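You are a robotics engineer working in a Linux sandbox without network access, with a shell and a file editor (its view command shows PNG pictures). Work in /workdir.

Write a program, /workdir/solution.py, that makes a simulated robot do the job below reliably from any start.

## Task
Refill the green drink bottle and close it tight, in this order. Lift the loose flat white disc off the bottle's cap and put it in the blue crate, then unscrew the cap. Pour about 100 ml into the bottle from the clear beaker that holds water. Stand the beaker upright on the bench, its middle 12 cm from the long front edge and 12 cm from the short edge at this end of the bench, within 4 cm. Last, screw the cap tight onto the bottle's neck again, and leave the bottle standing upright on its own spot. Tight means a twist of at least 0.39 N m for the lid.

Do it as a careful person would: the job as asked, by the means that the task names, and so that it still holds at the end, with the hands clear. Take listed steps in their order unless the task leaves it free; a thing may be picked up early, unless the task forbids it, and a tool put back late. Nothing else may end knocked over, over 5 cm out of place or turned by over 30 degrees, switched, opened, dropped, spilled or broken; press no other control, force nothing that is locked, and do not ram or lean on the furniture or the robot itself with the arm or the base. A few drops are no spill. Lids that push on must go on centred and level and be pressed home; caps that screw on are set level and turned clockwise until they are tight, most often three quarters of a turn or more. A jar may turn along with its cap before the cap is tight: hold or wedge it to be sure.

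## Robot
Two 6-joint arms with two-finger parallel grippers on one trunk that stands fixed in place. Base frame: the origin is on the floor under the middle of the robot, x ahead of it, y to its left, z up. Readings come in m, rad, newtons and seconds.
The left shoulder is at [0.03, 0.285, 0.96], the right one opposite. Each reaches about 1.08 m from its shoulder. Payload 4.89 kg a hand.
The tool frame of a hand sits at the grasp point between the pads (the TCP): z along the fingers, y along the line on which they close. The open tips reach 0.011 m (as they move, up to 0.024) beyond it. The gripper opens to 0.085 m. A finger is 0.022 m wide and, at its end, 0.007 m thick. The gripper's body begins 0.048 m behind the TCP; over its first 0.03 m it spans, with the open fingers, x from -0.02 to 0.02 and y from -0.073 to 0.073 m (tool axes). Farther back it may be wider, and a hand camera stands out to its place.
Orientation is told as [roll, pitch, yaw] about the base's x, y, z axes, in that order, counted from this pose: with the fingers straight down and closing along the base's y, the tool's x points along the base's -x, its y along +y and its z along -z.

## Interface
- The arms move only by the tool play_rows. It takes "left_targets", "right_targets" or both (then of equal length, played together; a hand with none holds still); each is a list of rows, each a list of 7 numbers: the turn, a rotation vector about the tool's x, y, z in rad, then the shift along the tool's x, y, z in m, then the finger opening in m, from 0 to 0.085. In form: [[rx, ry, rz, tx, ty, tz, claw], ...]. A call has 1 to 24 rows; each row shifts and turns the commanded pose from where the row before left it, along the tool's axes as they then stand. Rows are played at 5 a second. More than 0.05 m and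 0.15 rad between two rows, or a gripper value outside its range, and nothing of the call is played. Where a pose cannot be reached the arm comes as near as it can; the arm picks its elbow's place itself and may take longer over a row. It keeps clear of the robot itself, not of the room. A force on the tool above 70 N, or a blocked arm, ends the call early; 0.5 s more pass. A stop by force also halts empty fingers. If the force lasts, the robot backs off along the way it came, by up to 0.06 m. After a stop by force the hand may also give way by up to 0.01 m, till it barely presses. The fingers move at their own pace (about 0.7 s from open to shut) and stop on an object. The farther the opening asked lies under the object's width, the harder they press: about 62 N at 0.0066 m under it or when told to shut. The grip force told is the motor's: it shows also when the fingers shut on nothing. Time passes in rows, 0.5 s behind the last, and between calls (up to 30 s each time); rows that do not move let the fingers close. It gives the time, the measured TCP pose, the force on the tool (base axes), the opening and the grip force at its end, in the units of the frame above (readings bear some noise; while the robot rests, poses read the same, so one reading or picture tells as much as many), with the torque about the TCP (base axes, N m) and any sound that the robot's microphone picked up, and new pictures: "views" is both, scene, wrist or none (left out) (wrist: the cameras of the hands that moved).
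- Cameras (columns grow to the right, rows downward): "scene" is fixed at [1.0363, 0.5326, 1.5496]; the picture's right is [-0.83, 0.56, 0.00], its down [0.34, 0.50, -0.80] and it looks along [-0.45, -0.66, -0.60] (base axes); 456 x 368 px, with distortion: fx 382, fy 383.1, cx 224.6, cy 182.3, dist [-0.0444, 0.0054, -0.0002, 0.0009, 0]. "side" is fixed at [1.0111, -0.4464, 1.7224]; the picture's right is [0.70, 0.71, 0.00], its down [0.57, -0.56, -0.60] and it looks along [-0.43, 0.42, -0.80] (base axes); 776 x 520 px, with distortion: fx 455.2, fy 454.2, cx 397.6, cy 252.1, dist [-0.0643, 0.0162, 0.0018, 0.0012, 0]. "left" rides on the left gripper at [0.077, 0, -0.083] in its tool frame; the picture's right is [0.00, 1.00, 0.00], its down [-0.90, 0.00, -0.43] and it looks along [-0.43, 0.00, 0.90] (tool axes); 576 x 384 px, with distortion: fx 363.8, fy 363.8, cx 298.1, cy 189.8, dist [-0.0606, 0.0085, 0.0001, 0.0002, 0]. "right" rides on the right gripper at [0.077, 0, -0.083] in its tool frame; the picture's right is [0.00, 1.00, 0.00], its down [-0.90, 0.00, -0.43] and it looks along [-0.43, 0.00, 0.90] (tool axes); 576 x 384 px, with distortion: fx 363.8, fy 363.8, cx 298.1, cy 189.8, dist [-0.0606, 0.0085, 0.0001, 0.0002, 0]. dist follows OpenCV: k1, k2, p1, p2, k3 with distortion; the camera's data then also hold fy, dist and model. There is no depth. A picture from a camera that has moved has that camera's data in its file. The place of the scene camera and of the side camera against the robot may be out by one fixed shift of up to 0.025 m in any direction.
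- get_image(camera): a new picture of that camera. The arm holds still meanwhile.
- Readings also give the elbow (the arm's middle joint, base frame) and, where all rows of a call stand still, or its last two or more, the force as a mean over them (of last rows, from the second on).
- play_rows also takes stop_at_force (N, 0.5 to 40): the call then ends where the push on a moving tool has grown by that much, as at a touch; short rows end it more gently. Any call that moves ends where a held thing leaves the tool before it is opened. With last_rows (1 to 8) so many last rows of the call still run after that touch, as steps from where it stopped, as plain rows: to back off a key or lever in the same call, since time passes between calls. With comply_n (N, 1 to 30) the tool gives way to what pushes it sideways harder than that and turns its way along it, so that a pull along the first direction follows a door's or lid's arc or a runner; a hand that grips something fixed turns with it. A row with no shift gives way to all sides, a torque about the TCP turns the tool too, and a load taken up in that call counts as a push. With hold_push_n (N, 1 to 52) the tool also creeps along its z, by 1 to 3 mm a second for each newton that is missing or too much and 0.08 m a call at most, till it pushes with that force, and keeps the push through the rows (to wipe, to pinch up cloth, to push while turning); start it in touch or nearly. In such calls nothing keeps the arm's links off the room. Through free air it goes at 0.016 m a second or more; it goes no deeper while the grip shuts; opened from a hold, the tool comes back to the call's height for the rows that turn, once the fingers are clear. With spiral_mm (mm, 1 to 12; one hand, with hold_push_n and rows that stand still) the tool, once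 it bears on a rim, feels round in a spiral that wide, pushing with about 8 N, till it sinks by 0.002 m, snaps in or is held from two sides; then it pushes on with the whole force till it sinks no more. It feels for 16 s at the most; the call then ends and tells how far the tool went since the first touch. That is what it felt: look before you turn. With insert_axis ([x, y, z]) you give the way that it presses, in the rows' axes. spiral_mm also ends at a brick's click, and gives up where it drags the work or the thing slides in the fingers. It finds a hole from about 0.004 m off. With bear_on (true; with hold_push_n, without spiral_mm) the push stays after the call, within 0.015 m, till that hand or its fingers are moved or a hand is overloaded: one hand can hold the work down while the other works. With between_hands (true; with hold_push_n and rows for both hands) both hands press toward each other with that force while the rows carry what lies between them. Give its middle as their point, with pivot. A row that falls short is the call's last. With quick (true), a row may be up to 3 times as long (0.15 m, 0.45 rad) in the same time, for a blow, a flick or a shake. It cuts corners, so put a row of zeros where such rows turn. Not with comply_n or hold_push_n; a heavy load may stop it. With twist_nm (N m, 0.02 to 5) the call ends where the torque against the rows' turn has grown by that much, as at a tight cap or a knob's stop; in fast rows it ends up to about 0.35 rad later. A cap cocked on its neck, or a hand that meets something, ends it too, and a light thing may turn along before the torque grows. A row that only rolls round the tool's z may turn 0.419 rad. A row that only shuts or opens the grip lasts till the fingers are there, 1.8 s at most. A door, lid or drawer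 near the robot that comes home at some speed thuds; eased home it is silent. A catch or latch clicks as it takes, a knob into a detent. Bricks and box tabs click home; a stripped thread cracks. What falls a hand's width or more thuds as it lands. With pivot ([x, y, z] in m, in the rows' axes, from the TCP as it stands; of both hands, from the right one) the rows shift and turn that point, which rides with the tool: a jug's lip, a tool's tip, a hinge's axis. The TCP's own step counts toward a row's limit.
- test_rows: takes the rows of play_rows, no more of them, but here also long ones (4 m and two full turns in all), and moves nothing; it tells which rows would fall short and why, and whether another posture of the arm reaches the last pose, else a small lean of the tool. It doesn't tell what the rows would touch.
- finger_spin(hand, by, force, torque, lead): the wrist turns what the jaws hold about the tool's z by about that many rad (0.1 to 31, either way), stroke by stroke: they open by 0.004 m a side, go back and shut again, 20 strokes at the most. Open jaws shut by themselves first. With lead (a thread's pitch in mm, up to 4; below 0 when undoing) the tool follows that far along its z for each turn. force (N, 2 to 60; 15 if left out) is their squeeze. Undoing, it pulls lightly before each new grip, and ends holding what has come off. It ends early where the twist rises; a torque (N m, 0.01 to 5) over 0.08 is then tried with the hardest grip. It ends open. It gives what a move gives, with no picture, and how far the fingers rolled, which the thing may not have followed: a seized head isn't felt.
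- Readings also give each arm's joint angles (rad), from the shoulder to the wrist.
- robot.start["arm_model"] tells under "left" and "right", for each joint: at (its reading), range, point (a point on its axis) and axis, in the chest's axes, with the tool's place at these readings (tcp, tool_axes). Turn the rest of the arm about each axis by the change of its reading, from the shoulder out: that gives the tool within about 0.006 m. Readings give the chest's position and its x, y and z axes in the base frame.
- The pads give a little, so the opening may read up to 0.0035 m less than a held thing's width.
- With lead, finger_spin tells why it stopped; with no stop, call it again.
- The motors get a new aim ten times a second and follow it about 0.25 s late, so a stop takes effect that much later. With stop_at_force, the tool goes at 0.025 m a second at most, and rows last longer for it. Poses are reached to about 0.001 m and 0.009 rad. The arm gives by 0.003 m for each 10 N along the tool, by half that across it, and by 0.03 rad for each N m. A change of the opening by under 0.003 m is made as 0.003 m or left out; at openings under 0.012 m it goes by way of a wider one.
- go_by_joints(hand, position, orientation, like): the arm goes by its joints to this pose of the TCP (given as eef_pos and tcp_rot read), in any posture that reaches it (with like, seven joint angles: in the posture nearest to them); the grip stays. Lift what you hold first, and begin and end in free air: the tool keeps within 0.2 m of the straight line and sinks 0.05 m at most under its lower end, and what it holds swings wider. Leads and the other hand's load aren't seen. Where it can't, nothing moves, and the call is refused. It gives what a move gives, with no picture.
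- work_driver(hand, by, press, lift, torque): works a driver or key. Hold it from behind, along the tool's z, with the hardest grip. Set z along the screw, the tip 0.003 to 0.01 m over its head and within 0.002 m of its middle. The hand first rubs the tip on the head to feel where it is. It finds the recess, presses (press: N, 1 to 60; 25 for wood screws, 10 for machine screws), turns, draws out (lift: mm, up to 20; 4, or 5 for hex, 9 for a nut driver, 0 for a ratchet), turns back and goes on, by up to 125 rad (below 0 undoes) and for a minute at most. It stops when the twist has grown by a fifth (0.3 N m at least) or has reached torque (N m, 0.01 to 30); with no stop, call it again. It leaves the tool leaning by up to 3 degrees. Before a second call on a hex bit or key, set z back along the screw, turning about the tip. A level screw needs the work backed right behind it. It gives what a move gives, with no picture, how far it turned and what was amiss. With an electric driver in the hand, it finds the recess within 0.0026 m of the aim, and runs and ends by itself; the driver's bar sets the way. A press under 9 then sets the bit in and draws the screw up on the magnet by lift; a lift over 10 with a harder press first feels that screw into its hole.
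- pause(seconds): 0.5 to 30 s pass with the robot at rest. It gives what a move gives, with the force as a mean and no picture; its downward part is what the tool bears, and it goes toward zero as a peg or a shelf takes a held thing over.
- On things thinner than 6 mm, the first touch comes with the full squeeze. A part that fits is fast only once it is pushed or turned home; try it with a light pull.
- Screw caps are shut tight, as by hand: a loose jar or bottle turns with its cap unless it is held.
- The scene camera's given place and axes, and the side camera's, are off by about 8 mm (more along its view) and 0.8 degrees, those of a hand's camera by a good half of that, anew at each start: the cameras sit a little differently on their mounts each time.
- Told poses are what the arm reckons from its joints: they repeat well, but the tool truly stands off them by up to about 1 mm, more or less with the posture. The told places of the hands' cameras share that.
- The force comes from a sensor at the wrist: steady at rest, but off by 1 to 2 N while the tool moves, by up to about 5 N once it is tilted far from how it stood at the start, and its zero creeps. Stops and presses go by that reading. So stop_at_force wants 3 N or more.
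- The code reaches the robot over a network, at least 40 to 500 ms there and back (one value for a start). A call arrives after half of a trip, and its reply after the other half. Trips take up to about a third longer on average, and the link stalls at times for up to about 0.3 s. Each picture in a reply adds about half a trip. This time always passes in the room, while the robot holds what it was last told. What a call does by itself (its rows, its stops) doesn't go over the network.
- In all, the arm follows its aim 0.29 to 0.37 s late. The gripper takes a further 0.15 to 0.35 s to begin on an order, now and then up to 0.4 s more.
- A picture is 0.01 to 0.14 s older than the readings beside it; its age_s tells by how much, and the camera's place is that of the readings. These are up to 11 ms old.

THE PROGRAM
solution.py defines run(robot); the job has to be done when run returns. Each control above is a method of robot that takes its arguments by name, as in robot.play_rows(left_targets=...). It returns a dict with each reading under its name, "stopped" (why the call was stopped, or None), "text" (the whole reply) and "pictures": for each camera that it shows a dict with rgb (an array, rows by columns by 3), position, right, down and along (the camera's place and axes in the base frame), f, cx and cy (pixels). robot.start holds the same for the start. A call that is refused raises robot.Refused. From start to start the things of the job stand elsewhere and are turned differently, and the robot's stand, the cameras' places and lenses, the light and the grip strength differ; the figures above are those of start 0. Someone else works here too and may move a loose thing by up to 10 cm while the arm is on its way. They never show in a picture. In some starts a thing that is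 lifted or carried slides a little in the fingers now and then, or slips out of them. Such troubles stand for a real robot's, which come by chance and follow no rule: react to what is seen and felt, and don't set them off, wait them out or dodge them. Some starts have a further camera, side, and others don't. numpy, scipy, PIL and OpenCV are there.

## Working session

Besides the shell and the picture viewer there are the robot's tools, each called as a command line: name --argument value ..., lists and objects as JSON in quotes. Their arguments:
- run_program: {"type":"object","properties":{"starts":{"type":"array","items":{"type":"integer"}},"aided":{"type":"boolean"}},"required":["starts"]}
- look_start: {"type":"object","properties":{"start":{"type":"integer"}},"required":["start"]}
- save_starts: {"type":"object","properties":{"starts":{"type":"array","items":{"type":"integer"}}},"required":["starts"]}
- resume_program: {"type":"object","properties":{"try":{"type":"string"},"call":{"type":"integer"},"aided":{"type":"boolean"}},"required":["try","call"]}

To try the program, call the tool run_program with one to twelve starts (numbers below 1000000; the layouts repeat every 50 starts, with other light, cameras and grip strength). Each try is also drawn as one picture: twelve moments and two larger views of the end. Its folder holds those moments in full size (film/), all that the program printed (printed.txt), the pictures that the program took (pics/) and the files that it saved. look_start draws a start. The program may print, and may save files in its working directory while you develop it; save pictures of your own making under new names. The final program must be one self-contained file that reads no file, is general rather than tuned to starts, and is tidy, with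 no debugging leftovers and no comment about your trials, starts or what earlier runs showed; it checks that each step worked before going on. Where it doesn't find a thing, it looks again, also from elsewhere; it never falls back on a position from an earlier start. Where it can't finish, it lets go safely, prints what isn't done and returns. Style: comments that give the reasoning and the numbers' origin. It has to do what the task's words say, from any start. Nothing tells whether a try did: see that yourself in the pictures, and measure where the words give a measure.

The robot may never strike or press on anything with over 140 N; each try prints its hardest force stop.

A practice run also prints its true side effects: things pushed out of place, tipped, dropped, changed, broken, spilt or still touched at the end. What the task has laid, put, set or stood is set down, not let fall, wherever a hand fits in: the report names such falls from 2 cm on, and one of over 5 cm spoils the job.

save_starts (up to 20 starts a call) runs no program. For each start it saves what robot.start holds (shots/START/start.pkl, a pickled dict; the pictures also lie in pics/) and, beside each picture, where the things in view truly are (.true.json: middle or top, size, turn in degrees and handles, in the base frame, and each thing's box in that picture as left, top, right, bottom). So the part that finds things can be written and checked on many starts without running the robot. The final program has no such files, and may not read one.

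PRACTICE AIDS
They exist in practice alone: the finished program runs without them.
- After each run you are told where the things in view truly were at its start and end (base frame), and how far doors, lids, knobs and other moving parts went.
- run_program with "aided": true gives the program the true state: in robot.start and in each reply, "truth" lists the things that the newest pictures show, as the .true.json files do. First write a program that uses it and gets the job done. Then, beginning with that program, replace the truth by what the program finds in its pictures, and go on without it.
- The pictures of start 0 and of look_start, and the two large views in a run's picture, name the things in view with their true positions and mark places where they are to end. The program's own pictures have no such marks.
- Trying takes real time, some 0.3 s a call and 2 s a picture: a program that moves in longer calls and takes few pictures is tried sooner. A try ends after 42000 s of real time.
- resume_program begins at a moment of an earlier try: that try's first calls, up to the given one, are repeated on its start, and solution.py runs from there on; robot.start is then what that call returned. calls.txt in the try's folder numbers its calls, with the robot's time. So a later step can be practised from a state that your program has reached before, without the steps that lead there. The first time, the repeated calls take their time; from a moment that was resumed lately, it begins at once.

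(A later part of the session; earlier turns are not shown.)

```bash
cd /workdir && sed -n 1,420p src/g_job.py
```

```text
# ---------------------------------------------------------------------------------------------
# The job. The bottle's spot is out of the left hand's reach, so the right hand holds the bottle
# in front of the robot while the left hand works the cap and the beaker.
# ---------------------------------------------------------------------------------------------

MOUTH = np.array([0.58, 0.10, 1.15])  # both hands reach it, and the bottle clears the crate
BOTTLE_YAW, BOTTLE_DIP = 35, 18  # from the right shoulder outward, the wrist above the crate
BOTTLE_AXES = tool_axes(BOTTLE_YAW, BOTTLE_DIP, camera_up=True)
WRIST_OVER = [0.1, 0.4, 0, 1.8, 0.6, -1.2, 0]  # a posture for that, with the wrist's bend reversed
BOTTLE_GRIP = 0.142  # on the label, just under the shoulder
CAP_GRIP = 0.022  # the TCP above the cap's lower edge: the fingertips end level with it
CAP_WIDTHS = (0.034, 0.041)
AROUND_CAP, AROUND_WALL = 0.055, 0.035  # openings that leave 8 and 15 mm on either side
PINCH_SIDE = -50  # the left hand pours square to the right one, so that they don't meet
PINCH_LEVEL = 0.11
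LEFT_SHOULDER = np.array([0.03, 0.285, BENCH])  # seen from above
LEFT_REACH = 0.76  # from there, with the fingers down, up to the height of the beaker's lift
# The outline of a hand with its fingers down: the camera, the knuckles, the back and the fingers.
HAND_OUTLINE = np.array([(x, way * y, 0) for way in (1, -1) for x, y in (
    (0.1, 0.03), (0.02, 0.07), (-0.02, 0.07), (-0.045, 0.01), (0, 0.02))])
LEFT_REST = np.array([0.45, 0.30, 1.22]), tool_axes(0, 90)
RIGHT_REST = np.array([0.54, -0.22, 1.08])
BY_MOUTH = 0.04 * heading(BOTTLE_YAW + 90) - 0.1 * heading(BOTTLE_YAW)  # a way round the beaker


def look_for(name, arm, stations, find):
    """Looks from one pose after another until find makes something of the view."""
    for pose in stations:
        arm.move(*pose)
        found = find(arm.look())
        if found is not None:
            return found
    raise Failure(f"the {name} is nowhere to be seen")


def close_in(name, arm, shape, foot, grasp, offsets, least=0.6):
    """Goes in to the pose grasp(foot) by way of the offsets from it, and looks at each of them,
    since somebody may move the thing meanwhile. Gives the foot as last seen."""
    for offset in offsets:
        position, axes = grasp(foot)
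        arm.move(position + offset, axes, step=0.035)
        seen = find_standing(arm.look(), shape, foot, 0.02, least)
        if seen is None or np.linalg.norm(seen - foot) > 0.015:
            raise Setback(f"the {name} isn't where it was seen")
        foot = seen
    position, axes = grasp(foot)
    arm.move(position + offsets[-1], axes)
    if arm.feel(position):
        raise Setback(f"the hand has touched something on its way to the {name}")
    return foot


def set_down(arm, foot, axes, force, opening):
    """Stands the load upright at foot; it is let go only once the bench is felt. A cap that has
    slid up between the pads leaves the fingertips to feel it, and is eased down from there."""
    position, axes = arm.carrying(0, foot, axes)
    position[2] = max(position[2], BENCH + CAP_GRIP)
    arm.place(position + 0.02 * Z, axes, step=0.025)
    if not arm.feel(position - 0.015 * Z, force) or arm.position[2] > position[2] + 0.008:
        raise Setback(f"the {arm.load} hasn't met the bench where it should")
    arm.release(arm.gap + 0.006)
    arm.grip(opening)


def back_off(arm):
    """Opens an empty hand and draws it back; lifts a loaded one."""
    if arm.load is None:
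        # Fingers that straddle the beaker's wall mustn't open wide before they are out of it.
        arm.grip(AROUND_WALL if arm.opening < 0.015 or arm.opening == AROUND_WALL else OPEN)
        arm.move(arm.position - 0.07 * arm.axes[:, 2] + 0.01 * Z, step=0.02)
        arm.grip(OPEN)
    arm.rise(1.1)


def repeat(step, arm, times=4):
    """Takes a step of this arm up again after a setback."""
    for _ in range(times - 1):
        try:
            return step()
        except Setback as setback:
            print(f"Trying again: {setback}.")
            back_off(arm)
    return step()


def pinch_axes(side):
    """One finger inside the beaker's wall and one outside, on the side with this heading. The
    hand leans out by 6 degrees, since the pads lie on the wall and on its flared lip."""
    return turn(np.cross(Z, heading(side)) * math.radians(6)) @ tool_axes(side + 90, 90)


def pinch(foot, side):
    """The pose for that pinch on the beaker at foot."""
    return foot + 0.0412 * heading(side) + (BEAKER_HEIGHT - 0.006) * Z, pinch_axes(side)


def leaning(degrees):
    """The turn that leans an upright thing towards the side from which the beaker pours."""
    return turn(np.cross(Z, heading(PINCH_SIDE)) * math.radians(degrees))


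class Job:
    def __init__(self, robot):
        self.robot = robot
        self.left, self.right = Arm(robot, "left"), Arm(robot, "right")
        self.corner = self.crate = self.glass = None
        self.bottle = self.beaker = self.cap = None  # their feet, as last seen standing
        self.shape = HELD_SHUT_BOTTLE  # what the held bottle looks like at present
        self.water = self.full = None  # ml in the beaker now, and at first
        self.weighed = 0  # ml that the right wrist has felt arrive in the bottle

    # ----- the bench

    def above(self, arm):
        """Poses from which a hand sees this end of the bench."""
        middle = np.array([0.72, 0.14 if arm is self.left else -0.12, BENCH])
        return [aiming(middle + [x, y, 0], 0, 90, distance) for x, y, distance in (
            (0, 0, 0.57), (-0.08, 0.08, 0.57), (0.12, 0.06, 0.52), (0.1, -0.08, 0.57))]

    def bare(self, view):
        return view.hide(self.crate.corners())

    def survey(self):
        self.crate = look_for("crate", self.right, self.above(self.right), find_crate)
        self.right.move([0.5, -0.3, 1.25])
        self.corner = look_for("bench's corner", self.left, self.above(self.left),
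                               lambda view: find_corner(self.bare(view)))
        self.locate_beaker()
        self.left.move(*LEFT_REST)

    def locate_beaker(self):
        def find(view):
            middle = self.corner + [0.25, -0.25, 0]
            glass = find_standing(self.bare(view), GLASS, middle, 0.25, 0.75)
            self.glass = self.glass if glass is None else glass
            return find_standing(view, BEAKER, middle, 0.25, 0.55)

        self.beaker = look_for("beaker", self.left, self.above(self.left), find)

    def goal(self):
        """12 cm from both edges. A rail stands out 18 mm from the front edge; as either may be
        meant, the measure is taken from between them."""
        return self.corner + [0.12 - 0.009, -0.12, 0]

    def room(self, point):
        """The distance from point to the crate or the empty glass."""
        to_glass = 1 if self.glass is None else np.linalg.norm((point - self.glass)[:2]) - 0.04
        return min(self.crate.distance(point), to_glass)

    # ----- the disc

    def pick_disc(self):
        arm = self.right

        def find(view):
            ahead = at_height(view.position, BENCH) + 0.3 * X
            covered = find_standing(view, COVERED_BOTTLE, ahead, 0.3, 0.6)
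            if covered is not None:
                self.bottle = covered
                on_cap = find_standing(view, DISC, covered + CAP_TOP_LEVEL * Z, 0.03, 0.75)
                if on_cap is not None:
                    return on_cap
            if self.bottle is not None:  # it may have slipped and lie on the bench
                return find_standing(view, DISC, self.bottle - 0.1 * X, 0.3, 0.75)

        stations = [aiming(np.array([x, y, 0.9]), 10, 75, 0.45)
                    for x, y in ((0.84, -0.1), (0.76, -0.13), (0.86, 0), (0.86, -0.2))]
        foot = look_for("disc", arm, stations, find)
        # A slanted hand reaches the far bottle; on the bench the tips have to stay above the top.
        dip, short = (62, 0.003) if foot[2] > BENCH + 0.1 else (80, 0.0115)
        axes = tool_axes(22, dip)
        foot = close_in("disc", arm, DISC, foot,
                        lambda foot: (foot + 0.0055 * Z - short * axes[:, 2], axes),
                        [0.02 * Z - 0.1 * axes[:, 2], -0.04 * axes[:, 2]], least=0.7)
        arm.take("disc", foot, 0.071, (0.072, 0.079))  # 3 mm under its width: a light grip
        arm.move(arm.position + 0.05 * Z, step=0.015)
        arm.rise(1.1)

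    def lay_disc(self):
        """The hand goes in along the free half, a little off its middle to leave the camera room."""
        arm = self.right
        along, across = self.crate.axes[:, 0], self.crate.axes[:, 1]
        along = along if along @ heading(30) > 0 else -along
        spot = self.crate.middle + 0.058 * across + 0.03 * along
        arm.move(at_height(spot, 1.1), tool_axes(bearing(along), 85), step=0.035)
        arm.move(at_height(spot, BENCH + 0.17), step=0.03)
        if not arm.feel(spot, 5) or arm.position[2] > BENCH + 0.04:
            raise Setback("the disc hasn't reached the crate's floor")
        arm.release(OPEN)
        arm.rise(1.05)

    def disc_to_crate(self):
        arm = self.right
        if arm.load is None:
            self.pick_disc()

        def crate_past_disc(view):
            disc = round_edges([Ring(-0.002, 0.04), Ring(0.013, 0.04)], arm.load_at(0),
                               arm.axes @ arm.held.axis, view.position)
            return find_crate(view.hide(disc.points), self.crate)

        def disc_in_crate(view):
            self.crate = find_crate(view, self.crate) or self.crate
            return find_standing(view, DISC, self.crate.middle + 0.004 * Z, 0.2, 0.6)

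        # The disc hides the far half of what the camera sees, so it aims beyond the crate.
        stations = [aiming(self.crate.middle + [x, y, 0], 0, 72, 0.7)
                    for x, y in ((0.18, 0), (0.22, -0.08), (0.14, 0.04))]
        self.crate = look_for("crate", arm, stations, crate_past_disc)
        self.lay_disc()
        if self.crate.distance(look_for("disc", arm, self.above(arm), disc_in_crate)) > 0:
            raise Setback("the disc lies beside the crate")

    # ----- the bottle

    def turn_wrist_over(self, station):
        """So the camera rides on top of the hand, clear of the crate, and sees the bottle's neck."""
        angles = Rotation.from_matrix(BOTTLE_AXES @ DOWNWARD).as_euler("xyz")
        for yaw, dip in ((0, 90), (35, 90), (35, 60), (15, 75)):
            self.right.move([0.6, -0.3, 1.2], tool_axes(yaw, dip))
            try:
                return self.right.read(self.robot.go_by_joints(
                    hand="right", position=station.tolist(), orientation=angles.tolist(),
                    like=WRIST_OVER))
            except self.robot.Refused:
                continue
        raise Failure("the right wrist finds no way to turn over")

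    def pick_bottle(self):
        arm, along = self.right, BOTTLE_AXES[:, 2]
        if arm.load is not None:
            return
        station = np.array([0.65, -0.25, 1.15])
        if arm.axes[2, 0] < 0.5:
            self.turn_wrist_over(station)
        stations = [(station + shift, BOTTLE_AXES)
                    for shift in (0, [-0.04, 0.1, 0], [0.06, -0.06, -0.03], [-0.1, -0.05, 0])]
        foot = look_for("bottle", arm, stations,
                        lambda view: find_standing(view, BOTTLE, self.bottle, 0.25, 0.65))
        self.bottle = close_in("bottle", arm, BOTTLE, foot,
                               lambda foot: (foot + BOTTLE_GRIP * Z - 0.006 * along, BOTTLE_AXES),
                               [0.03 * Z - 0.13 * along, 0.01 * Z - 0.06 * along])
        arm.grip(0.065)
        # The thin wall gives; this opening presses with about 45 N, which the cap's twist needs.
        arm.take("bottle", self.bottle, 0.047, (0.05, 0.066))
        for lift in (0.08, 0.15):
            arm.rise(BENCH + BOTTLE_GRIP + lift, step=0.02)

    def parked(self):
        return self.right.position[1] < RIGHT_REST[1] + 0.03

    def present_bottle(self, lean=0):
        """Brings the bottle's mouth to its place, leaning by so many degrees; gives that place."""
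        arm, tip = self.right, leaning(lean)
        if arm.load is None:
            raise Failure("the bottle has been lost on the way")

        def pose():
            return arm.carrying(BOTTLE_HEIGHT, MOUTH, tip @ BOTTLE_AXES, tip @ Z)

        if self.parked():
            position, axes = pose()
            arm.move(position + BY_MOUTH, axes, step=0.03, swing=0.08)
        arm.settle(pose, self.shape, BOTTLE_GRIP, step=0.025, swing=0.06)
        return arm.load_at(BOTTLE_HEIGHT)

    def park_bottle(self):
        """Out of the left hand's way."""
        if not self.parked():
            self.right.move(self.right.position + BY_MOUTH, step=0.025)
            self.right.move(RIGHT_REST, BOTTLE_AXES, step=0.03, swing=0.08)

    def stand_bottle(self):
        arm, along = self.right, BOTTLE_AXES[:, 2]
        if arm.load is not None:
            for lift in (0.15, 0.08):
                arm.move_near(*arm.carrying(0, self.bottle + lift * Z, BOTTLE_AXES),
                              step=0.03, swing=0.08)
            arm.settle(lambda: arm.carrying(0, self.bottle + 0.035 * Z, BOTTLE_AXES),
                       self.shape, BOTTLE_GRIP, step=0.025)
            set_down(arm, self.bottle, BOTTLE_AXES, 4, OPEN)
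            arm.move(arm.position - 0.06 * along + 0.01 * Z, step=0.015)
        stations = [(self.bottle + height * Z - back * along, BOTTLE_AXES)
                    for height, back in ((0.19, 0.14), (0.25, 0.22))]
        look_for("upright bottle on its spot", arm, stations,
                 lambda view: find_standing(view, LABEL, self.bottle, 0.02, 0.6))
        arm.move(*stations[-1])

    # ----- the cap

    def spin(self, **how):
        return self.left.read(self.robot.finger_spin(hand="left", **how))["stopped"] or ""

    def unscrew(self):
        arm = self.left
        seat = self.present_bottle() + (CAP_SEAT - BOTTLE_HEIGHT) * Z
        lift = cap_lift(self.right.look(), self.right.held)  # more than zero at a second attempt
        seat += (lift or 0) * Z
        arm.opening = AROUND_CAP
        stations = [(seat + 0.075 * Z, tool_axes(yaw, 90)) for yaw in (-60, -30, 0)]
        foot = look_for("cap", arm, stations,
                        lambda view: find_standing(view, CAP_TOP, seat, 0.008, 0.6))
        arm.place(foot + 0.045 * Z, tool_axes(-60, 90))
        if arm.feel(foot + CAP_GRIP * Z):
            raise Setback("the fingers have landed on the cap")
        arm.take("cap", foot, 0.02, CAP_WIDTHS)
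        arm.load = None  # it is no load while it is on its thread
        if not any("come off" in self.spin(by=-12, force=40, lead=-4) for _ in range(3)):
            raise Setback("the cap hasn't come off")
        arm.take("cap", arm.position - CAP_GRIP * Z, 0.02, CAP_WIDTHS)
        arm.move(arm.position + 0.05 * Z, step=0.012)
        self.shape = HELD_OPEN_BOTTLE

    def roomiest(self, spots):
        """The spot and the axes at which a hand at the bench top is farthest from all else."""
        def room(choice):
            spot, axes = choice
            outline = spot + HAND_OUTLINE @ axes.T
            to_beaker = min(np.linalg.norm(outline - foot, axis=1).min() - LIP_RADIUS
                            for foot in (self.beaker, self.goal()))
            to_edge = min(spot[0] - self.corner[0], self.corner[1] - spot[1]) - 0.02
            return min(to_beaker, *map(self.room, outline), to_edge if len(spots) > 1 else 1)

        all_axes = [tool_axes(yaw, 90) for yaw in (30, 0, 60, -30, 90, -60, 120)]
        return max(((spot, axes) for spot in spots for axes in all_axes), key=room)

    def lay_cap(self):
        """On the bench's bare front part, out of the way of the beaker and of its goal."""
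        arm = self.left
        self.park_bottle()
        if arm.load is None:
            return  # it has slipped out, and is looked for when it is needed
        spots = self.corner + [0.2, -0.2, 0] + grid([0.16, 0.16, 0], [0.02, 0.02, 0])
        self.cap, axes = self.roomiest([spot for spot in spots if self.room(spot) > 0.05
                                        and np.linalg.norm(spot - LEFT_SHOULDER) < LEFT_REACH])
        arm.move(at_height(self.cap, 1.08), axes, step=0.035)
        arm.settle(lambda: arm.carrying(0, self.cap + 0.06 * Z, axes), HELD_CAP, CAP_HEIGHT / 2,
                   step=0.035)
        set_down(arm, self.cap, axes, 4, AROUND_CAP)
        arm.rise(1.0)

    def pick_cap(self):
        arm = self.left
        self.park_bottle()
        arm.rise(1.05)
        arm.opening = AROUND_CAP
        near, axes = self.roomiest([self.goal() if self.cap is None else self.cap])
        foot = look_for("cap", arm, [(at_height(near, 1.05), axes)] + self.above(arm),
                        lambda view: find_standing(self.bare(view), CAP, near, 0.25, 0.8))
        foot, axes = self.roomiest([foot])
        self.cap = close_in("cap", arm, CAP, foot, lambda foot: (foot + CAP_GRIP * Z, axes),
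                            [0.16 * Z, 0.05 * Z], least=0.7)
        arm.take("cap", self.cap, 0.02, CAP_WIDTHS)
        arm.move(arm.position + 0.2 * Z, step=0.03)

    def seat_cap(self):
        """Sets the cap level on the neck; it slips 10 mm over it before the threads meet."""
        arm, axes = self.left, tool_axes(100, 90)
        if arm.load is None:
            self.pick_cap()
        if self.parked():
            arm.move(MOUTH + [0.06, 0.08, 0.05], tool_axes(40, 90), step=0.035)
        else:
            arm.rise(MOUTH[2] + 0.06)
        arm.move(MOUTH + 0.06 * Z, axes)
        mouth = self.present_bottle()
        arm.settle(lambda: arm.carrying(0, mouth + 0.012 * Z, axes), HELD_CAP, CAP_HEIGHT / 2,
                   step=0.015)
        arm.place(*arm.carrying(0, mouth + 0.004 * Z, axes))

        def over_neck():
            return (mouth - arm.load_at(0))[2] > 0.006

        arm.feel(arm.position - 0.02 * Z, 4)
        if not over_neck():
            arm.play(arm.rows([(arm.position, arm.axes)] * 4), hold_push_n=8, spiral_mm=4)
        if not over_neck():
            raise Setback("the cap hasn't slipped over the neck")
        # The first 160 degrees are turned in one grip, under a light push, to start the thread.
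        # A cap that binds so early is cocked, and is turned back.
        foot, axes = arm.load_at(0), arm.axes

        def turned(angles):
            return arm.rows([arm.carrying(0, foot, turn(-angle * Z) @ axes) for angle in angles])

        if arm.play(turned(np.linspace(0.14, 2.8, 20)), hold_push_n=6, twist_nm=0.15):
            arm.play(turned(np.linspace(turn_vector(axes @ arm.axes.T)[2], 0, 22)[1:]))
            raise Setback("the cap binds on the neck")
        # However the cap sat in the fingers, the hand now stands square over it.
        foot = arm.load_at(0)
        arm.release(AROUND_CAP)
        arm.move(foot + CAP_GRIP * Z, tool_axes(-60, 90), step=0.01)
        self.shape = HELD_SHUT_BOTTLE

    def tighten(self):
        arm = self.left

        def tight():
            """Tight is what stands a twist well over 0.39 N m without turning on."""
            self.spin(by=8, force=30, lead=4, torque=0.55)
            arm.grip(0.02)
            return arm.play([[0, 0, 0.02, 0, 0, 0, arm.opening]] * 10, twist_nm=0.5)

        is_tight = any(tight() for _ in range(3))
        arm.grip(AROUND_CAP)
        arm.move(arm.position + 0.04 * Z)
        arm.move(*LEFT_REST)
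        self.right.measure(self.shape, BOTTLE_GRIP)
        lift = cap_lift(self.right.look(), self.right.held)
        if not is_tight or lift is None or lift > 0.0025:
            raise Failure("the cap doesn't sit tight")

    # ----- the beaker

    def pinch_side(self, foot):
        """The side nearest to the pouring one at which the hand has room and reach."""
        for side in sorted(range(-170, 11, 15), key=lambda side: abs(side - PINCH_SIDE)):
            position, axes = pinch(foot, side)
```

```bash
cd /workdir && sed -n 420,580p src/g_job.py
```

```text
            position, axes = pinch(foot, side)
            if self.room(foot + 0.06 * heading(side)) > 0.035 and self.left.reaches(
                    (position + 0.14 * Z, axes), (position, axes)):
                return side
        raise Failure("there is no room for the hand at the beaker's rim")

    def pick_beaker(self):
        """The beaker is as wide as the gripper opens, so it is pinched by its wall."""
        arm = self.left
        self.park_bottle()
        arm.opening = OPEN
        self.locate_beaker()
        side = self.pinch_side(self.beaker)
        arm.opening = AROUND_WALL
        self.beaker = close_in("beaker", arm, BEAKER, self.beaker, lambda foot: pinch(foot, side),
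                               [0.13 * Z, 0.05 * Z], least=0.55)
        arm.grip(0.012)
        arm.take("beaker", self.beaker, 0, (0.003, 0.011))
        self.gauge()
        arm.rise(BENCH + BEAKER_HEIGHT + 0.135, step=0.015)

    def gauge(self):
        """Reads the water's level in the held, upright beaker."""
        arm = self.left
        for _ in range(4):
            view = arm.measure(HELD_BEAKER, PINCH_LEVEL)
            depth = find_water(view, Place(arm.load_at(0), arm.axes @ arm.held.axis))
            if depth is not None:
                self.water = 1e6 * math.pi * WATER_RADIUS ** 2 * (depth - BEAKER_FLOOR)
                self.full = self.full or self.water
                return
            arm.move(arm.position + 0.03 * Z, step=0.01)  # for another background
        raise Failure("the water isn't seen in the beaker")

    def tilted(self, tilt, lip):
        """The left hand's pose with the beaker at this tilt and its rim's lowest point at lip."""
        tip, side = leaning(-tilt), heading(PINCH_SIDE)
        return self.left.carrying(BEAKER_HEIGHT, lip + LIP_RADIUS * tip @ side,
                                  tip @ pinch_axes(PINCH_SIDE), tip @ Z)

    def over_mouth(self, mouth, tilt, above=0):
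        """The pouring pose at this tilt; the wall stays clear of the neck's near rim."""
        angle = math.radians(tilt + POUR_LEAN)
        height = (NECK_RADIUS + LIP_BEYOND) / math.tan(angle)
        lip = (max(height, LIP_HEIGHT) + above) * Z - LIP_BEYOND * heading(PINCH_SIDE)
        return self.tilted(tilt, mouth + leaning(POUR_LEAN) @ lip)

    def stroke(self, mouth, amount):
        """Pours about so many ml in one go."""
        arm = self.left
        first, last = tilt_for(self.water), tilt_for(self.water - amount)
        ready = first - 6
        arm.settle(lambda: self.over_mouth(mouth, ready - 3, 0.009), HELD_BEAKER, PINCH_LEVEL,
                   step=0.008, swing=0.05)
        arm.place(*self.over_mouth(mouth, ready), step=0.006, swing=0.04)
        before = self.right.weight()
        flow = np.linspace(first + POUR_HEAD, last + POUR_LAG, 1 + round(amount / POUR_RATE))
        # A quick turn back cuts the stream; the lip stays over the mouth for the last drops.
        back = np.maximum(flow[-1] - np.array([8, 16, 22]), ready)
        arm.play(arm.rows([self.over_mouth(mouth, tilt)
                           for tilt in [(ready + flow[0]) / 2, *flow, *back]]))
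        self.weighed += (self.right.weight() - before) / NEWTONS_PER_ML

    def pour_once(self, amount):
        """The beaker comes first and waits beside the mouth's place, then the bottle."""
        arm, side = self.left, heading(PINCH_SIDE)
        beside = MOUTH + 0.09 * side - 0.08 * Z
        arm.rise(BENCH + BEAKER_HEIGHT + 0.135, step=0.015)
        arm.move(*self.tilted(0, beside), step=0.025, swing=0.1)
        arm.settle(lambda: self.tilted(25, MOUTH + 0.07 * side + 0.025 * Z), HELD_BEAKER,
                   PINCH_LEVEL, step=0.02, swing=0.06)
        mouth = self.present_bottle(POUR_LEAN)
        arm.move(*self.tilted(32, mouth + 0.02 * side + 0.04 * Z), step=0.012, swing=0.05)
        self.stroke(mouth, amount)
        arm.move(*self.tilted(32, mouth + 0.02 * side + 0.045 * Z), step=0.012, swing=0.06)
        arm.move(*self.tilted(25, mouth + 0.07 * side + 0.03 * Z), step=0.015, swing=0.06)
        self.park_bottle()
        arm.move(*self.tilted(0, beside), step=0.02, swing=0.06)

    def pour(self):
        """A small stroke would dribble, so there is another only if both measures fall short."""
        for _ in range(3):
            if self.left.load is None:
                self.pick_beaker()
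            else:
                self.hold_over_goal()
                self.gauge()
            gone = self.full - self.water
            if max(gone, self.weighed) > 0.75 * AMOUNT:
                if gone > 1.3 * AMOUNT or self.weighed < 0.7 * gone:
                    print(f"Not as asked: {gone:.0f} ml have left the beaker, "
                          f"and the bottle has gained {self.weighed:.0f} g.")
                return
            self.pour_once(AMOUNT - max(gone, self.weighed))
        raise Failure("too little water has gone into the bottle")

    def hold_over_goal(self):
        """Brings the beaker upright just above its goal; gives the hand's axes for that."""
        arm, goal = self.left, self.goal()
        self.park_bottle()
        axes = pinch_axes(self.pinch_side(goal))
        if np.linalg.norm((arm.load_at(0) - goal)[:2]) > 0.01:
            arm.move(*arm.carrying(0, goal + 0.15 * Z, axes), step=0.025, swing=0.1)
        arm.settle(lambda: arm.carrying(0, goal + 0.035 * Z, axes), HELD_BEAKER, PINCH_LEVEL,
                   step=0.025)
        return axes

    def stand_beaker(self):
        arm, goal = self.left, self.goal()
        if arm.load is None:
            self.pick_beaker()
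        axes = self.hold_over_goal()
        set_down(arm, goal, axes, 3, AROUND_WALL)
        arm.move(arm.position + 0.06 * Z, step=0.02)
        stood = find_standing(arm.look(), BEAKER, goal, 0.02, 0.5)
        if stood is None:
            raise Setback("the beaker isn't seen upright at its goal")
        self.beaker = stood

    # ----- all of it

    def steps(self):
        """What is to be done, in order: its words, and the parts with the arm that does each."""
        left, right = self.left, self.right
        return [("put the disc in the crate", [(self.survey, left), (self.disc_to_crate, right)]),
                ("unscrew the cap", [(self.pick_bottle, right), (self.unscrew, left),
                                     (self.lay_cap, left)]),
                ("pour the water", [(self.pour, left)]),
                ("stand the beaker at its goal", [(self.stand_beaker, left)]),
                ("screw the cap tight", [(self.seat_cap, left), (self.tighten, left)]),
                ("stand the bottle on its spot", [(self.stand_bottle, right)])]

    def let_go(self):
        """After a failure: each hand sets its load down where that is safe, and draws back."""
        put_down = {"disc": self.lay_disc, "bottle": self.stand_bottle, "cap": self.lay_cap,
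                    "beaker": self.stand_beaker}
        for arm in (self.left, self.right):
            try:
                back_off(arm)
                if arm.load is not None:
                    put_down[arm.load]()
                if arm is self.left:
                    arm.rise(1.1)
                    arm.move(*LEFT_REST)
            except (Failure, self.robot.Refused) as failure:
                print(f"While letting go: {failure}.")


def run(robot):
    job = Job(robot)
    to_do = job.steps()
    try:
        while to_do:
            for step, arm in to_do[0][1]:
                repeat(step, arm)
            to_do.pop(0)
    except (Failure, robot.Refused) as failure:
        print(f"Stopped: {failure}.")
        print("Not done: " + "; ".join(words for words, _ in to_do) + ".")
        job.let_go()
```

```bash
cd /workdir && cat src/a_geometry.py src/e_arm.py src/d_things.py
```

```text
import copy
import math
from collections import namedtuple

import cv2
import numpy as np
from scipy.optimize import least_squares, minimize
from scipy.spatial.transform import Rotation

X, Y, Z = np.eye(3)
DOWNWARD = np.diag([-1.0, 1.0, -1.0])  # the tool's axes at roll = pitch = yaw = 0


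def turn(vector):
    return cv2.Rodrigues(np.asarray(vector, float))[0]


def turn_vector(axes):
    return Rotation.from_matrix(axes).as_rotvec()


def unit(vector):
    return vector / np.linalg.norm(vector, axis=-1, keepdims=True)


def heading(degrees):
    return np.array([math.cos(math.radians(degrees)), math.sin(math.radians(degrees)), 0.0])


def bearing(vector):
    return math.degrees(math.atan2(vector[1], vector[0]))


def at_height(point, height):
    return np.array([point[0], point[1], height])


def tool_axes(yaw, dip, camera_up=False):
    """Fingers along the heading yaw, dip degrees under the level, closing sideways."""
    along = heading(yaw) * math.cos(math.radians(dip)) - Z * math.sin(math.radians(dip))
    across = heading(yaw - 90 if camera_up else yaw + 90)
    return np.column_stack([np.cross(across, along), across, along])


# ---------------------------------------------------------------------------------------------
# Arms
# ---------------------------------------------------------------------------------------------

OPEN = 0.085


class Failure(Exception):
    """A step has failed for good."""


class Setback(Failure):
    """A thing has moved, slipped or not been seen; the step may be tried again."""


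def aiming(target, yaw, dip, distance, camera_up=False):
    """The tool's pose at which its camera looks at target from this distance."""
    axes = tool_axes(yaw, dip, camera_up)
    return target - axes @ (CAMERA_AT + distance * CAMERA_AXES[:, 2]), axes


class Arm:
    def __init__(self, robot, hand):
        self.robot, self.hand, self.opening = robot, hand, OPEN
        self.read(robot.start)
        self.mount = find_mount(robot.start["pictures"][hand])
        self.load = None  # the name of what the hand holds
        self.held = None  # and its place in the tool frame

    def read(self, reply):
        self.position = np.array(reply[self.hand + "_eef_pos"])
        self.axes = Rotation.from_euler("xyz", reply[self.hand + "_tcp_rot"]).as_matrix() @ DOWNWARD
        self.gap = reply[self.hand + "_finger_gap"]
        self.roll = -reply[self.hand + "_joint angles"][-1]  # about the tool's z
        return reply

    def look(self):
        picture = self.robot.get_image(camera=self.hand)["pictures"][self.hand]
        if self.mount is None and self.opening == OPEN:
            self.mount = find_mount(picture)
        return hand_view(picture, self.mount or (CAMERA_AT, CAMERA_AXES), self.gap)

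    def rows(self, poses):
        rows, (position, axes) = [], (self.position, self.axes)
        for next_position, next_axes in poses:
            rows.append([*turn_vector(axes.T @ next_axes).tolist(),
                         *((next_position - position) @ axes).tolist(), self.opening])
            position, axes = next_position, next_axes
        return rows

    def reaches(self, *poses):
        reply = self.robot.test_rows(**{self.hand + "_targets": self.rows(poses)})
        return "every row is in reach" in reply["text"]

    def play(self, rows, **options):
        """Plays rows; true if the touch or twist asked for in the options has ended them."""
        reply = self.robot.play_rows(**{self.hand + "_targets": rows}, views="none", **options)
        reason = self.read(reply)["stopped"]
        if reason and "left the tool" in reason:
            load, self.load = self.load, None
            raise Setback(f"the {load} has slipped out of the fingers")
        if reason and not options:
            raise Setback(f"the {self.hand} arm was stopped: {reason}")
        return bool(reason)

    def move(self, position=None, axes=None, step=0.045, swing=0.14, **options):
        """A straight move with soft ends; step (m) and swing (rad) bound a row. True at a touch."""
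        position = self.position if position is None else np.array(position, float)
        axes = self.axes if axes is None else axes

        def way(share=1):
            rotation = turn_vector(self.axes.T @ axes)
            if abs(self.roll + rotation[2]) > math.pi:  # the wrist's stop bars the short way round
                rotation *= 1 - 2 * math.pi / np.linalg.norm(rotation)
            shift, rotation = share * (position - self.position), share * rotation
            count = max(np.linalg.norm(shift) / step, np.linalg.norm(rotation) / swing, 1)
            return shift, rotation, math.ceil(count)

        for calls_left in range(math.ceil(way()[2] / 18), 0, -1):
            shift, rotation, count = way(1 / calls_left)
            if count > 22:
                break
            shares = np.cumsum(np.convolve(np.ones(count), np.ones(min(count, 3))))
            if self.play(self.rows([(self.position + share * shift, self.axes @ turn(share * rotation))
                                    for share in shares / shares[-1]]), **options):
                return True
        if np.linalg.norm(position - self.position) > 0.025:
            raise Setback(f"the {self.hand} arm can't reach {position.round(2)}")
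        return False

    def place(self, position, axes, **pace):
        """A move, and a correction for what a loaded arm falls short by."""
        self.move(position, axes, **pace)
        if np.linalg.norm(position - self.position) > 0.0007:
            self.move(position, axes, **pace)

    def move_near(self, position, axes, **pace):
        """A move to a pose that may be too far; the arm then draws in by as much as it must."""
        goals = [position - draw * X for draw in (0, 0.02, 0.04, 0.08, 0.15)]
        self.move(next((goal for goal in goals if self.reaches((goal, axes))), goals[-1]), axes,
                  **pace)

    def rise(self, height, step=0.03):
        if self.position[2] < height:
            self.move_near(at_height(self.position, height), self.axes, step=step)

    def feel(self, position, force=8):
        """A slow move that ends at a touch; true if there was one."""
        return self.move(position, step=0.005, stop_at_force=force)

    def grip(self, opening):
        self.opening = opening
        self.play(self.rows([(self.position, self.axes)] * 2))

    def take(self, load, foot, opening, widths):
        """Shuts on the upright thing at foot, and checks that the gap lies between the widths."""
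        self.grip(opening)
        if not widths[0] < self.gap < widths[1]:
            raise Setback(f"the fingers have missed the {load}")
        self.load = load
        self.held = Place((foot - self.position) @ self.axes, Z @ self.axes)

    def release(self, opening):
        self.load = None
        self.grip(opening)

    def measure(self, shape, level):
        """Looks how the load sits in the fingers now; gives the view in which it was seen."""
        for lift in (0, 0.02, 0.02):  # another place gives another background
            if lift:
                self.move(self.position + lift * Z, step=0.01)
            view = self.look()
            place = find_held(view, shape, self.held, level)
            if place.found > 0.5:
                self.held = place
                return view
        raise Failure(f"the {self.load} isn't seen in the fingers")

    def settle(self, pose, shape, level, **pace):
        """Goes to pose(), which depends on how the load sits. A load may slide as it is carried,
        so it is measured there, until no more correction is needed."""
        for _ in range(5):
            self.place(*pose(), **pace)
            self.measure(shape, level)
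            position, axes = pose()
            if (np.linalg.norm(position - self.position) < 0.002
                    and np.linalg.norm(turn_vector(self.axes.T @ axes)) < 0.02):
                return

    def load_at(self, level):
        """The point on the load's axis at this level above its foot."""
        return self.position + self.axes @ (self.held.foot + level * self.held.axis)

    def carrying(self, level, point, axes, axis=Z):
        """The pose, close to axes, that brings the load's point at this level to point and sets
        the load's axis along axis."""
        now = axes @ self.held.axis
        axes = turn(unit(np.cross(now, axis) + 1e-12) * math.acos(min(now @ axis, 1))) @ axes
        return point - axes @ (self.held.foot + level * self.held.axis), axes

    def weight(self):
        """The downward force on the hand."""
        return -self.read(self.robot.pause(seconds=1.5))[self.hand + "_mean force"][2]


# ---------------------------------------------------------------------------------------------
# The things. Heights are above a thing's own foot; the sizes were measured in close pictures.
# ---------------------------------------------------------------------------------------------

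BENCH = 0.78  # height of the bench top
BOTTLE_HEIGHT = 0.225
CAP_HEIGHT = 0.016
CAP_SEAT = 0.212  # the tight cap's lower edge on the bottle
CAP_TOP_LEVEL = CAP_SEAT + CAP_HEIGHT
BEAKER_HEIGHT = 0.122
CRATE_HALF = np.array([0.1125, 0.15])
CRATE_HEIGHT = 0.10

DISC = [Ring(0.011, 0.038, 0, 360, 44, -1), Ring(0.0107, 0.033, 110, 250, 16, 1),
        Ring(0.0109, 0.0333, -70, 70, 12, 1), Ring(0.004, 0.0073, 0, 360, 12, -1)]
LABEL = [Ring(0.1637, 0.030, -60, 60, 10, -1), Ring(0.1288, 0.0323, -65, 65, 14, 1),
         Ring(0.0905, 0.0323, -65, 65, 14, -1), Ring(0.047, 0.0325, -60, 60, 12, 1),
         Wall(0.05, 0.032, 0.15, 0.032, 12), Wall(0.168, 0.0285, 0.196, 0.0187, 6)]
BOTTLE = LABEL + [Ring(0.2284, 0.0188, 0, 360, 30), Wall(0.213, 0.019, 0.226, 0.019, 4)]
COVERED_BOTTLE = LABEL + [ring._replace(height=ring.height + CAP_TOP_LEVEL) for ring in DISC]
CAP = [Ring(0.0150, 0.0187, 80, 280, 28, 1), Ring(0.0155, 0.0184, -70, 70, 16),
       Ring(0.0, 0.0192, -60, 60, 16, 1)]
CAP_TOP = [Ring(0.0155, 0.0184, 0, 360, 48)]
BEAKER = [Ring(0.1205, 0.046, 0, 360, 60), Ring(0.004, 0.0403, -70, 70, 16, 1),
          Wall(0.008, 0.0406, 0.11, 0.043, 16, 1)]
GLASS = [Ring(0.114, 0.0395, 0, 360, 48, -1), Ring(0.114, 0.036, 0, 360, 48, 1)]
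# Seen from the hand that holds them. The grip squeezes the label's rings slightly out of round.
HELD_LABEL = [Ring(0.1595, 0.0283, -45, 50, 16, -1), Ring(0.148, 0.0298, -45, 45, 12),
              Ring(0.1679, 0.0257, 115, 245, 24, 1), Ring(0.131, 0.0304, 160, 220, 8),
              Ring(0.0503, 0.0303, 150, 210, 14, -1), Ring(0.2074, 0.0177, -45, 35, 16, 1),
              Ring(0.2098, 0.0155, -30, 30, 10)]
HELD_OPEN_BOTTLE = HELD_LABEL + [Ring(0.2099, 0.0173, 80, 280, 16),
                                 Ring(0.2111, 0.0136, 100, 260, 20),
                                 Ring(0.2085, 0.0136, 120, 240, 16, -1)]
CAP_ON_BOTTLE = [Ring(0.2127, 0.0181, -30, 30, 12, 1), Ring(0.2289, 0.019, -35, 45, 12, -1),
                 Wall(0.216, 0.019, 0.226, 0.019, 8)]
HELD_SHUT_BOTTLE = HELD_LABEL + CAP_ON_BOTTLE
HELD_CAP = [Ring(0.0148, 0.0186, 120, 240, 24), Ring(0.0144, 0.0187, -50, 60, 14, -1),
            Ring(-0.0008, 0.0189, -65, 70, 28)]
HELD_BEAKER = [Ring(0.1206, 0.0457, -70, -25, 10), Ring(0.1206, 0.0457, -25, 25, 20, -1),
               Ring(0.1206, 0.0457, 185, 250, 28, -1), Ring(0.1219, 0.0438, -25, 20, 16, -1),
               Ring(0.0036, 0.0403, -70, 70, 20), Wall(0.008, 0.0406, 0.08, 0.0421, 20)]
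WATER_RADIUS = 0.0395


def find_standing(view, shape, near, reach, least):
    """A round thing that stands upright within reach of near, at the same height; or None."""
    level = np.mean([part.height for part in shape if isinstance(part, Ring)])
    middle = near + level * Z
    step = 4 * np.linalg.norm(middle - view.position) / view.focal[0]  # four pixels
    place = find_round(view, shape, middle, [reach, reach, 0, 0, 0], [step, step, 0, 0, 0],
                       [1, 1, 1e-4, 1e-4, 1e-4], level=level)
    return place.foot if place.found >= least else None


def find_corner(view):
    """The bench's corner: its front edge runs along -y from there, its short edge along +x."""
    middle = view.on_level(view.centre, BENCH)

    def edges(shift, lengths=(0.2, 0.3)):
        corner = middle + shift @ [X, Y]
        return joined([straight_edge(corner, corner - lengths[0] * Y, 40, -1),
                       straight_edge(corner + lengths[1] * X, corner, 40, -1)])

    def score(shifts, blur):
        # Both edges have to end at the corner.
        beyond = edges(shifts, (-0.1, -0.1))
        return (edge_score(view, edges(shifts), 0.25, blur)
                - 0.5 * edge_score(view, beyond._replace(signs=-beyond.signs), 0.25, blur))

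    guess = search(score, [0.45, 0.45], [0.008, 0.008], blur=2)
    shift, found = fit(lambda shift: (view, edges(shift)), guess, [1, 1])
    corner = middle + shift @ [X, Y]
    in_sight = view.shows(view.project(corner + grid([0.02, 0.02, 0], [0.02, 0.02, 0]))).all()
    return corner if found > 0.55 and in_sight else None


class Crate:
    """The crate's place. Its axes are so turned that the half without bags lies towards +y."""

    def __init__(self, x, y, yaw):
        self.middle, self.axes = np.array([x, y, BENCH]), turn(yaw * Z)

    def points(self, shares_x, shares_y, heights):
        local = [(x * CRATE_HALF[0], y * CRATE_HALF[1], z)
                 for x in shares_x for y in shares_y for z in heights]
        return self.middle + np.array(local) @ self.axes.T

    def corners(self):
        return self.points((-1, 1), (-1, 1), (0, CRATE_HEIGHT))

    def distance(self, point):
        """How far a point lies outside the walls, on the level; below zero inside."""
        beyond = np.abs((point - self.middle) @ self.axes)[:2] - CRATE_HALF
        return np.linalg.norm(np.maximum(beyond, 0)) + min(beyond.max(), 0)


def find_crate(view, before=None):
    """Fits the box's outline to that of the largest blue patch; None if they don't agree. Which
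    half is free is told by its bare blue floor, or by how the crate was turned before."""
    red, green, blue = np.moveaxis(view.rgb + BLACK, -1, 0)
    is_blue = ((blue > 1.45 * red) & (blue > 1.3 * green)).astype(np.uint8)
    patches = cv2.findContours(is_blue, cv2.RETR_EXTERNAL, cv2.CHAIN_APPROX_SIMPLE)[0]
    if not patches:
        return None
    hull = cv2.convexHull(max(patches, key=cv2.contourArea))
    seen = cv2.fillConvexPoly(np.zeros_like(is_blue), hull, 1)

    def mismatch(values):
        corners = view.project(Crate(*values).corners())
        drawn = cv2.fillConvexPoly(np.zeros_like(seen),
                                   cv2.convexHull((corners * 16).astype(np.int32)), 1, shift=4)
        return ((drawn != seen) * view.free).sum() / (seen * view.free).sum().clip(1)

    x, y, _ = view.on_level(hull[:, 0].mean(0), BENCH + CRATE_HEIGHT / 2)
    best = min((minimize(mismatch, [x, y, yaw], method="Nelder-Mead", options=dict(
        initial_simplex=[x, y, yaw] + np.vstack([np.zeros(3), np.diag([0.03, 0.03, 0.2])]),
        xatol=1e-3, fatol=1e-3)) for yaw in np.radians([0, 45, 90, 135])), key=lambda r: r.fun)
    both_ways = [Crate(*best.x), Crate(*best.x + [0, 0, math.pi])]
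    rim = view.project(both_ways[0].points((-1, 0, 1), (-1, 0, 1), [CRATE_HEIGHT]))
    if best.fun > 0.12 or view.shows(rim).mean() < 0.4:
        return None
    if before is not None:
        return max(both_ways, key=lambda crate: crate.axes[:, 1] @ before.axes[:, 1])
    halves = [view.project(crate.points(np.linspace(-0.6, 0.6, 5), (0.2, 0.4, 0.6), [0.08]))
              for crate in both_ways]
    if min(view.shows(half).mean() for half in halves) < 0.5:
        return None
    return both_ways[np.argmax([sample(is_blue, half)[view.shows(half)].mean() for half in halves])]


def find_water(view, beaker):
    """The water's depth in the upright beaker, by the far edge of its surface; or None."""
    edge = [Ring(0, WATER_RADIUS, 100, 260, 40, 1)]
    place = find_round(view, edge, beaker.foot + 0.06 * beaker.axis, [0, 0, 0.04, 0, 0],
                       [0, 0, 0.001, 0, 0], [1e-4, 1e-4, 1, 1e-4, 1e-4], full=0.1)
    return (place.foot - beaker.foot) @ beaker.axis if place.found > 0.55 else None


def cap_lift(view, bottle):
    """How far the cap stands above its tight place on the held bottle; None if it isn't seen."""
    cap = find_round(view.in_tool, CAP_ON_BOTTLE, bottle.foot + 0.226 * bottle.axis,
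                     [0, 0, 0.006, 0, 0], [0, 0, 0.001, 0, 0], [5e-4, 5e-4, 1, 1e-3, 1e-3],
                     held_axes(bottle), level=0.22)
    return (cap.foot - bottle.foot) @ bottle.axis if cap.found > 0.5 else None


def held_axes(place):
    """Axes for a held thing: square to the closing line, nearly along it, and its own axis."""
    across = unit(np.cross(Y, place.axis))
    return np.column_stack([across, np.cross(place.axis, across), place.axis])


def find_held(view, shape, expected, level):
    """Where a thing gripped at this level sits in the tool frame. It can slide and swivel
    between the pads, but hardly move along the line on which they close."""
    return find_round(view.in_tool, shape, expected.foot + level * expected.axis,
                      [0.014, 0, 0.012, 0.27, 0], [0.002, 0.002, 0.002, 0.03, 0.02],
                      [0.01, 0.0015, 0.01, 0.15, 0.02], held_axes(expected), level, staying=0.06)
```

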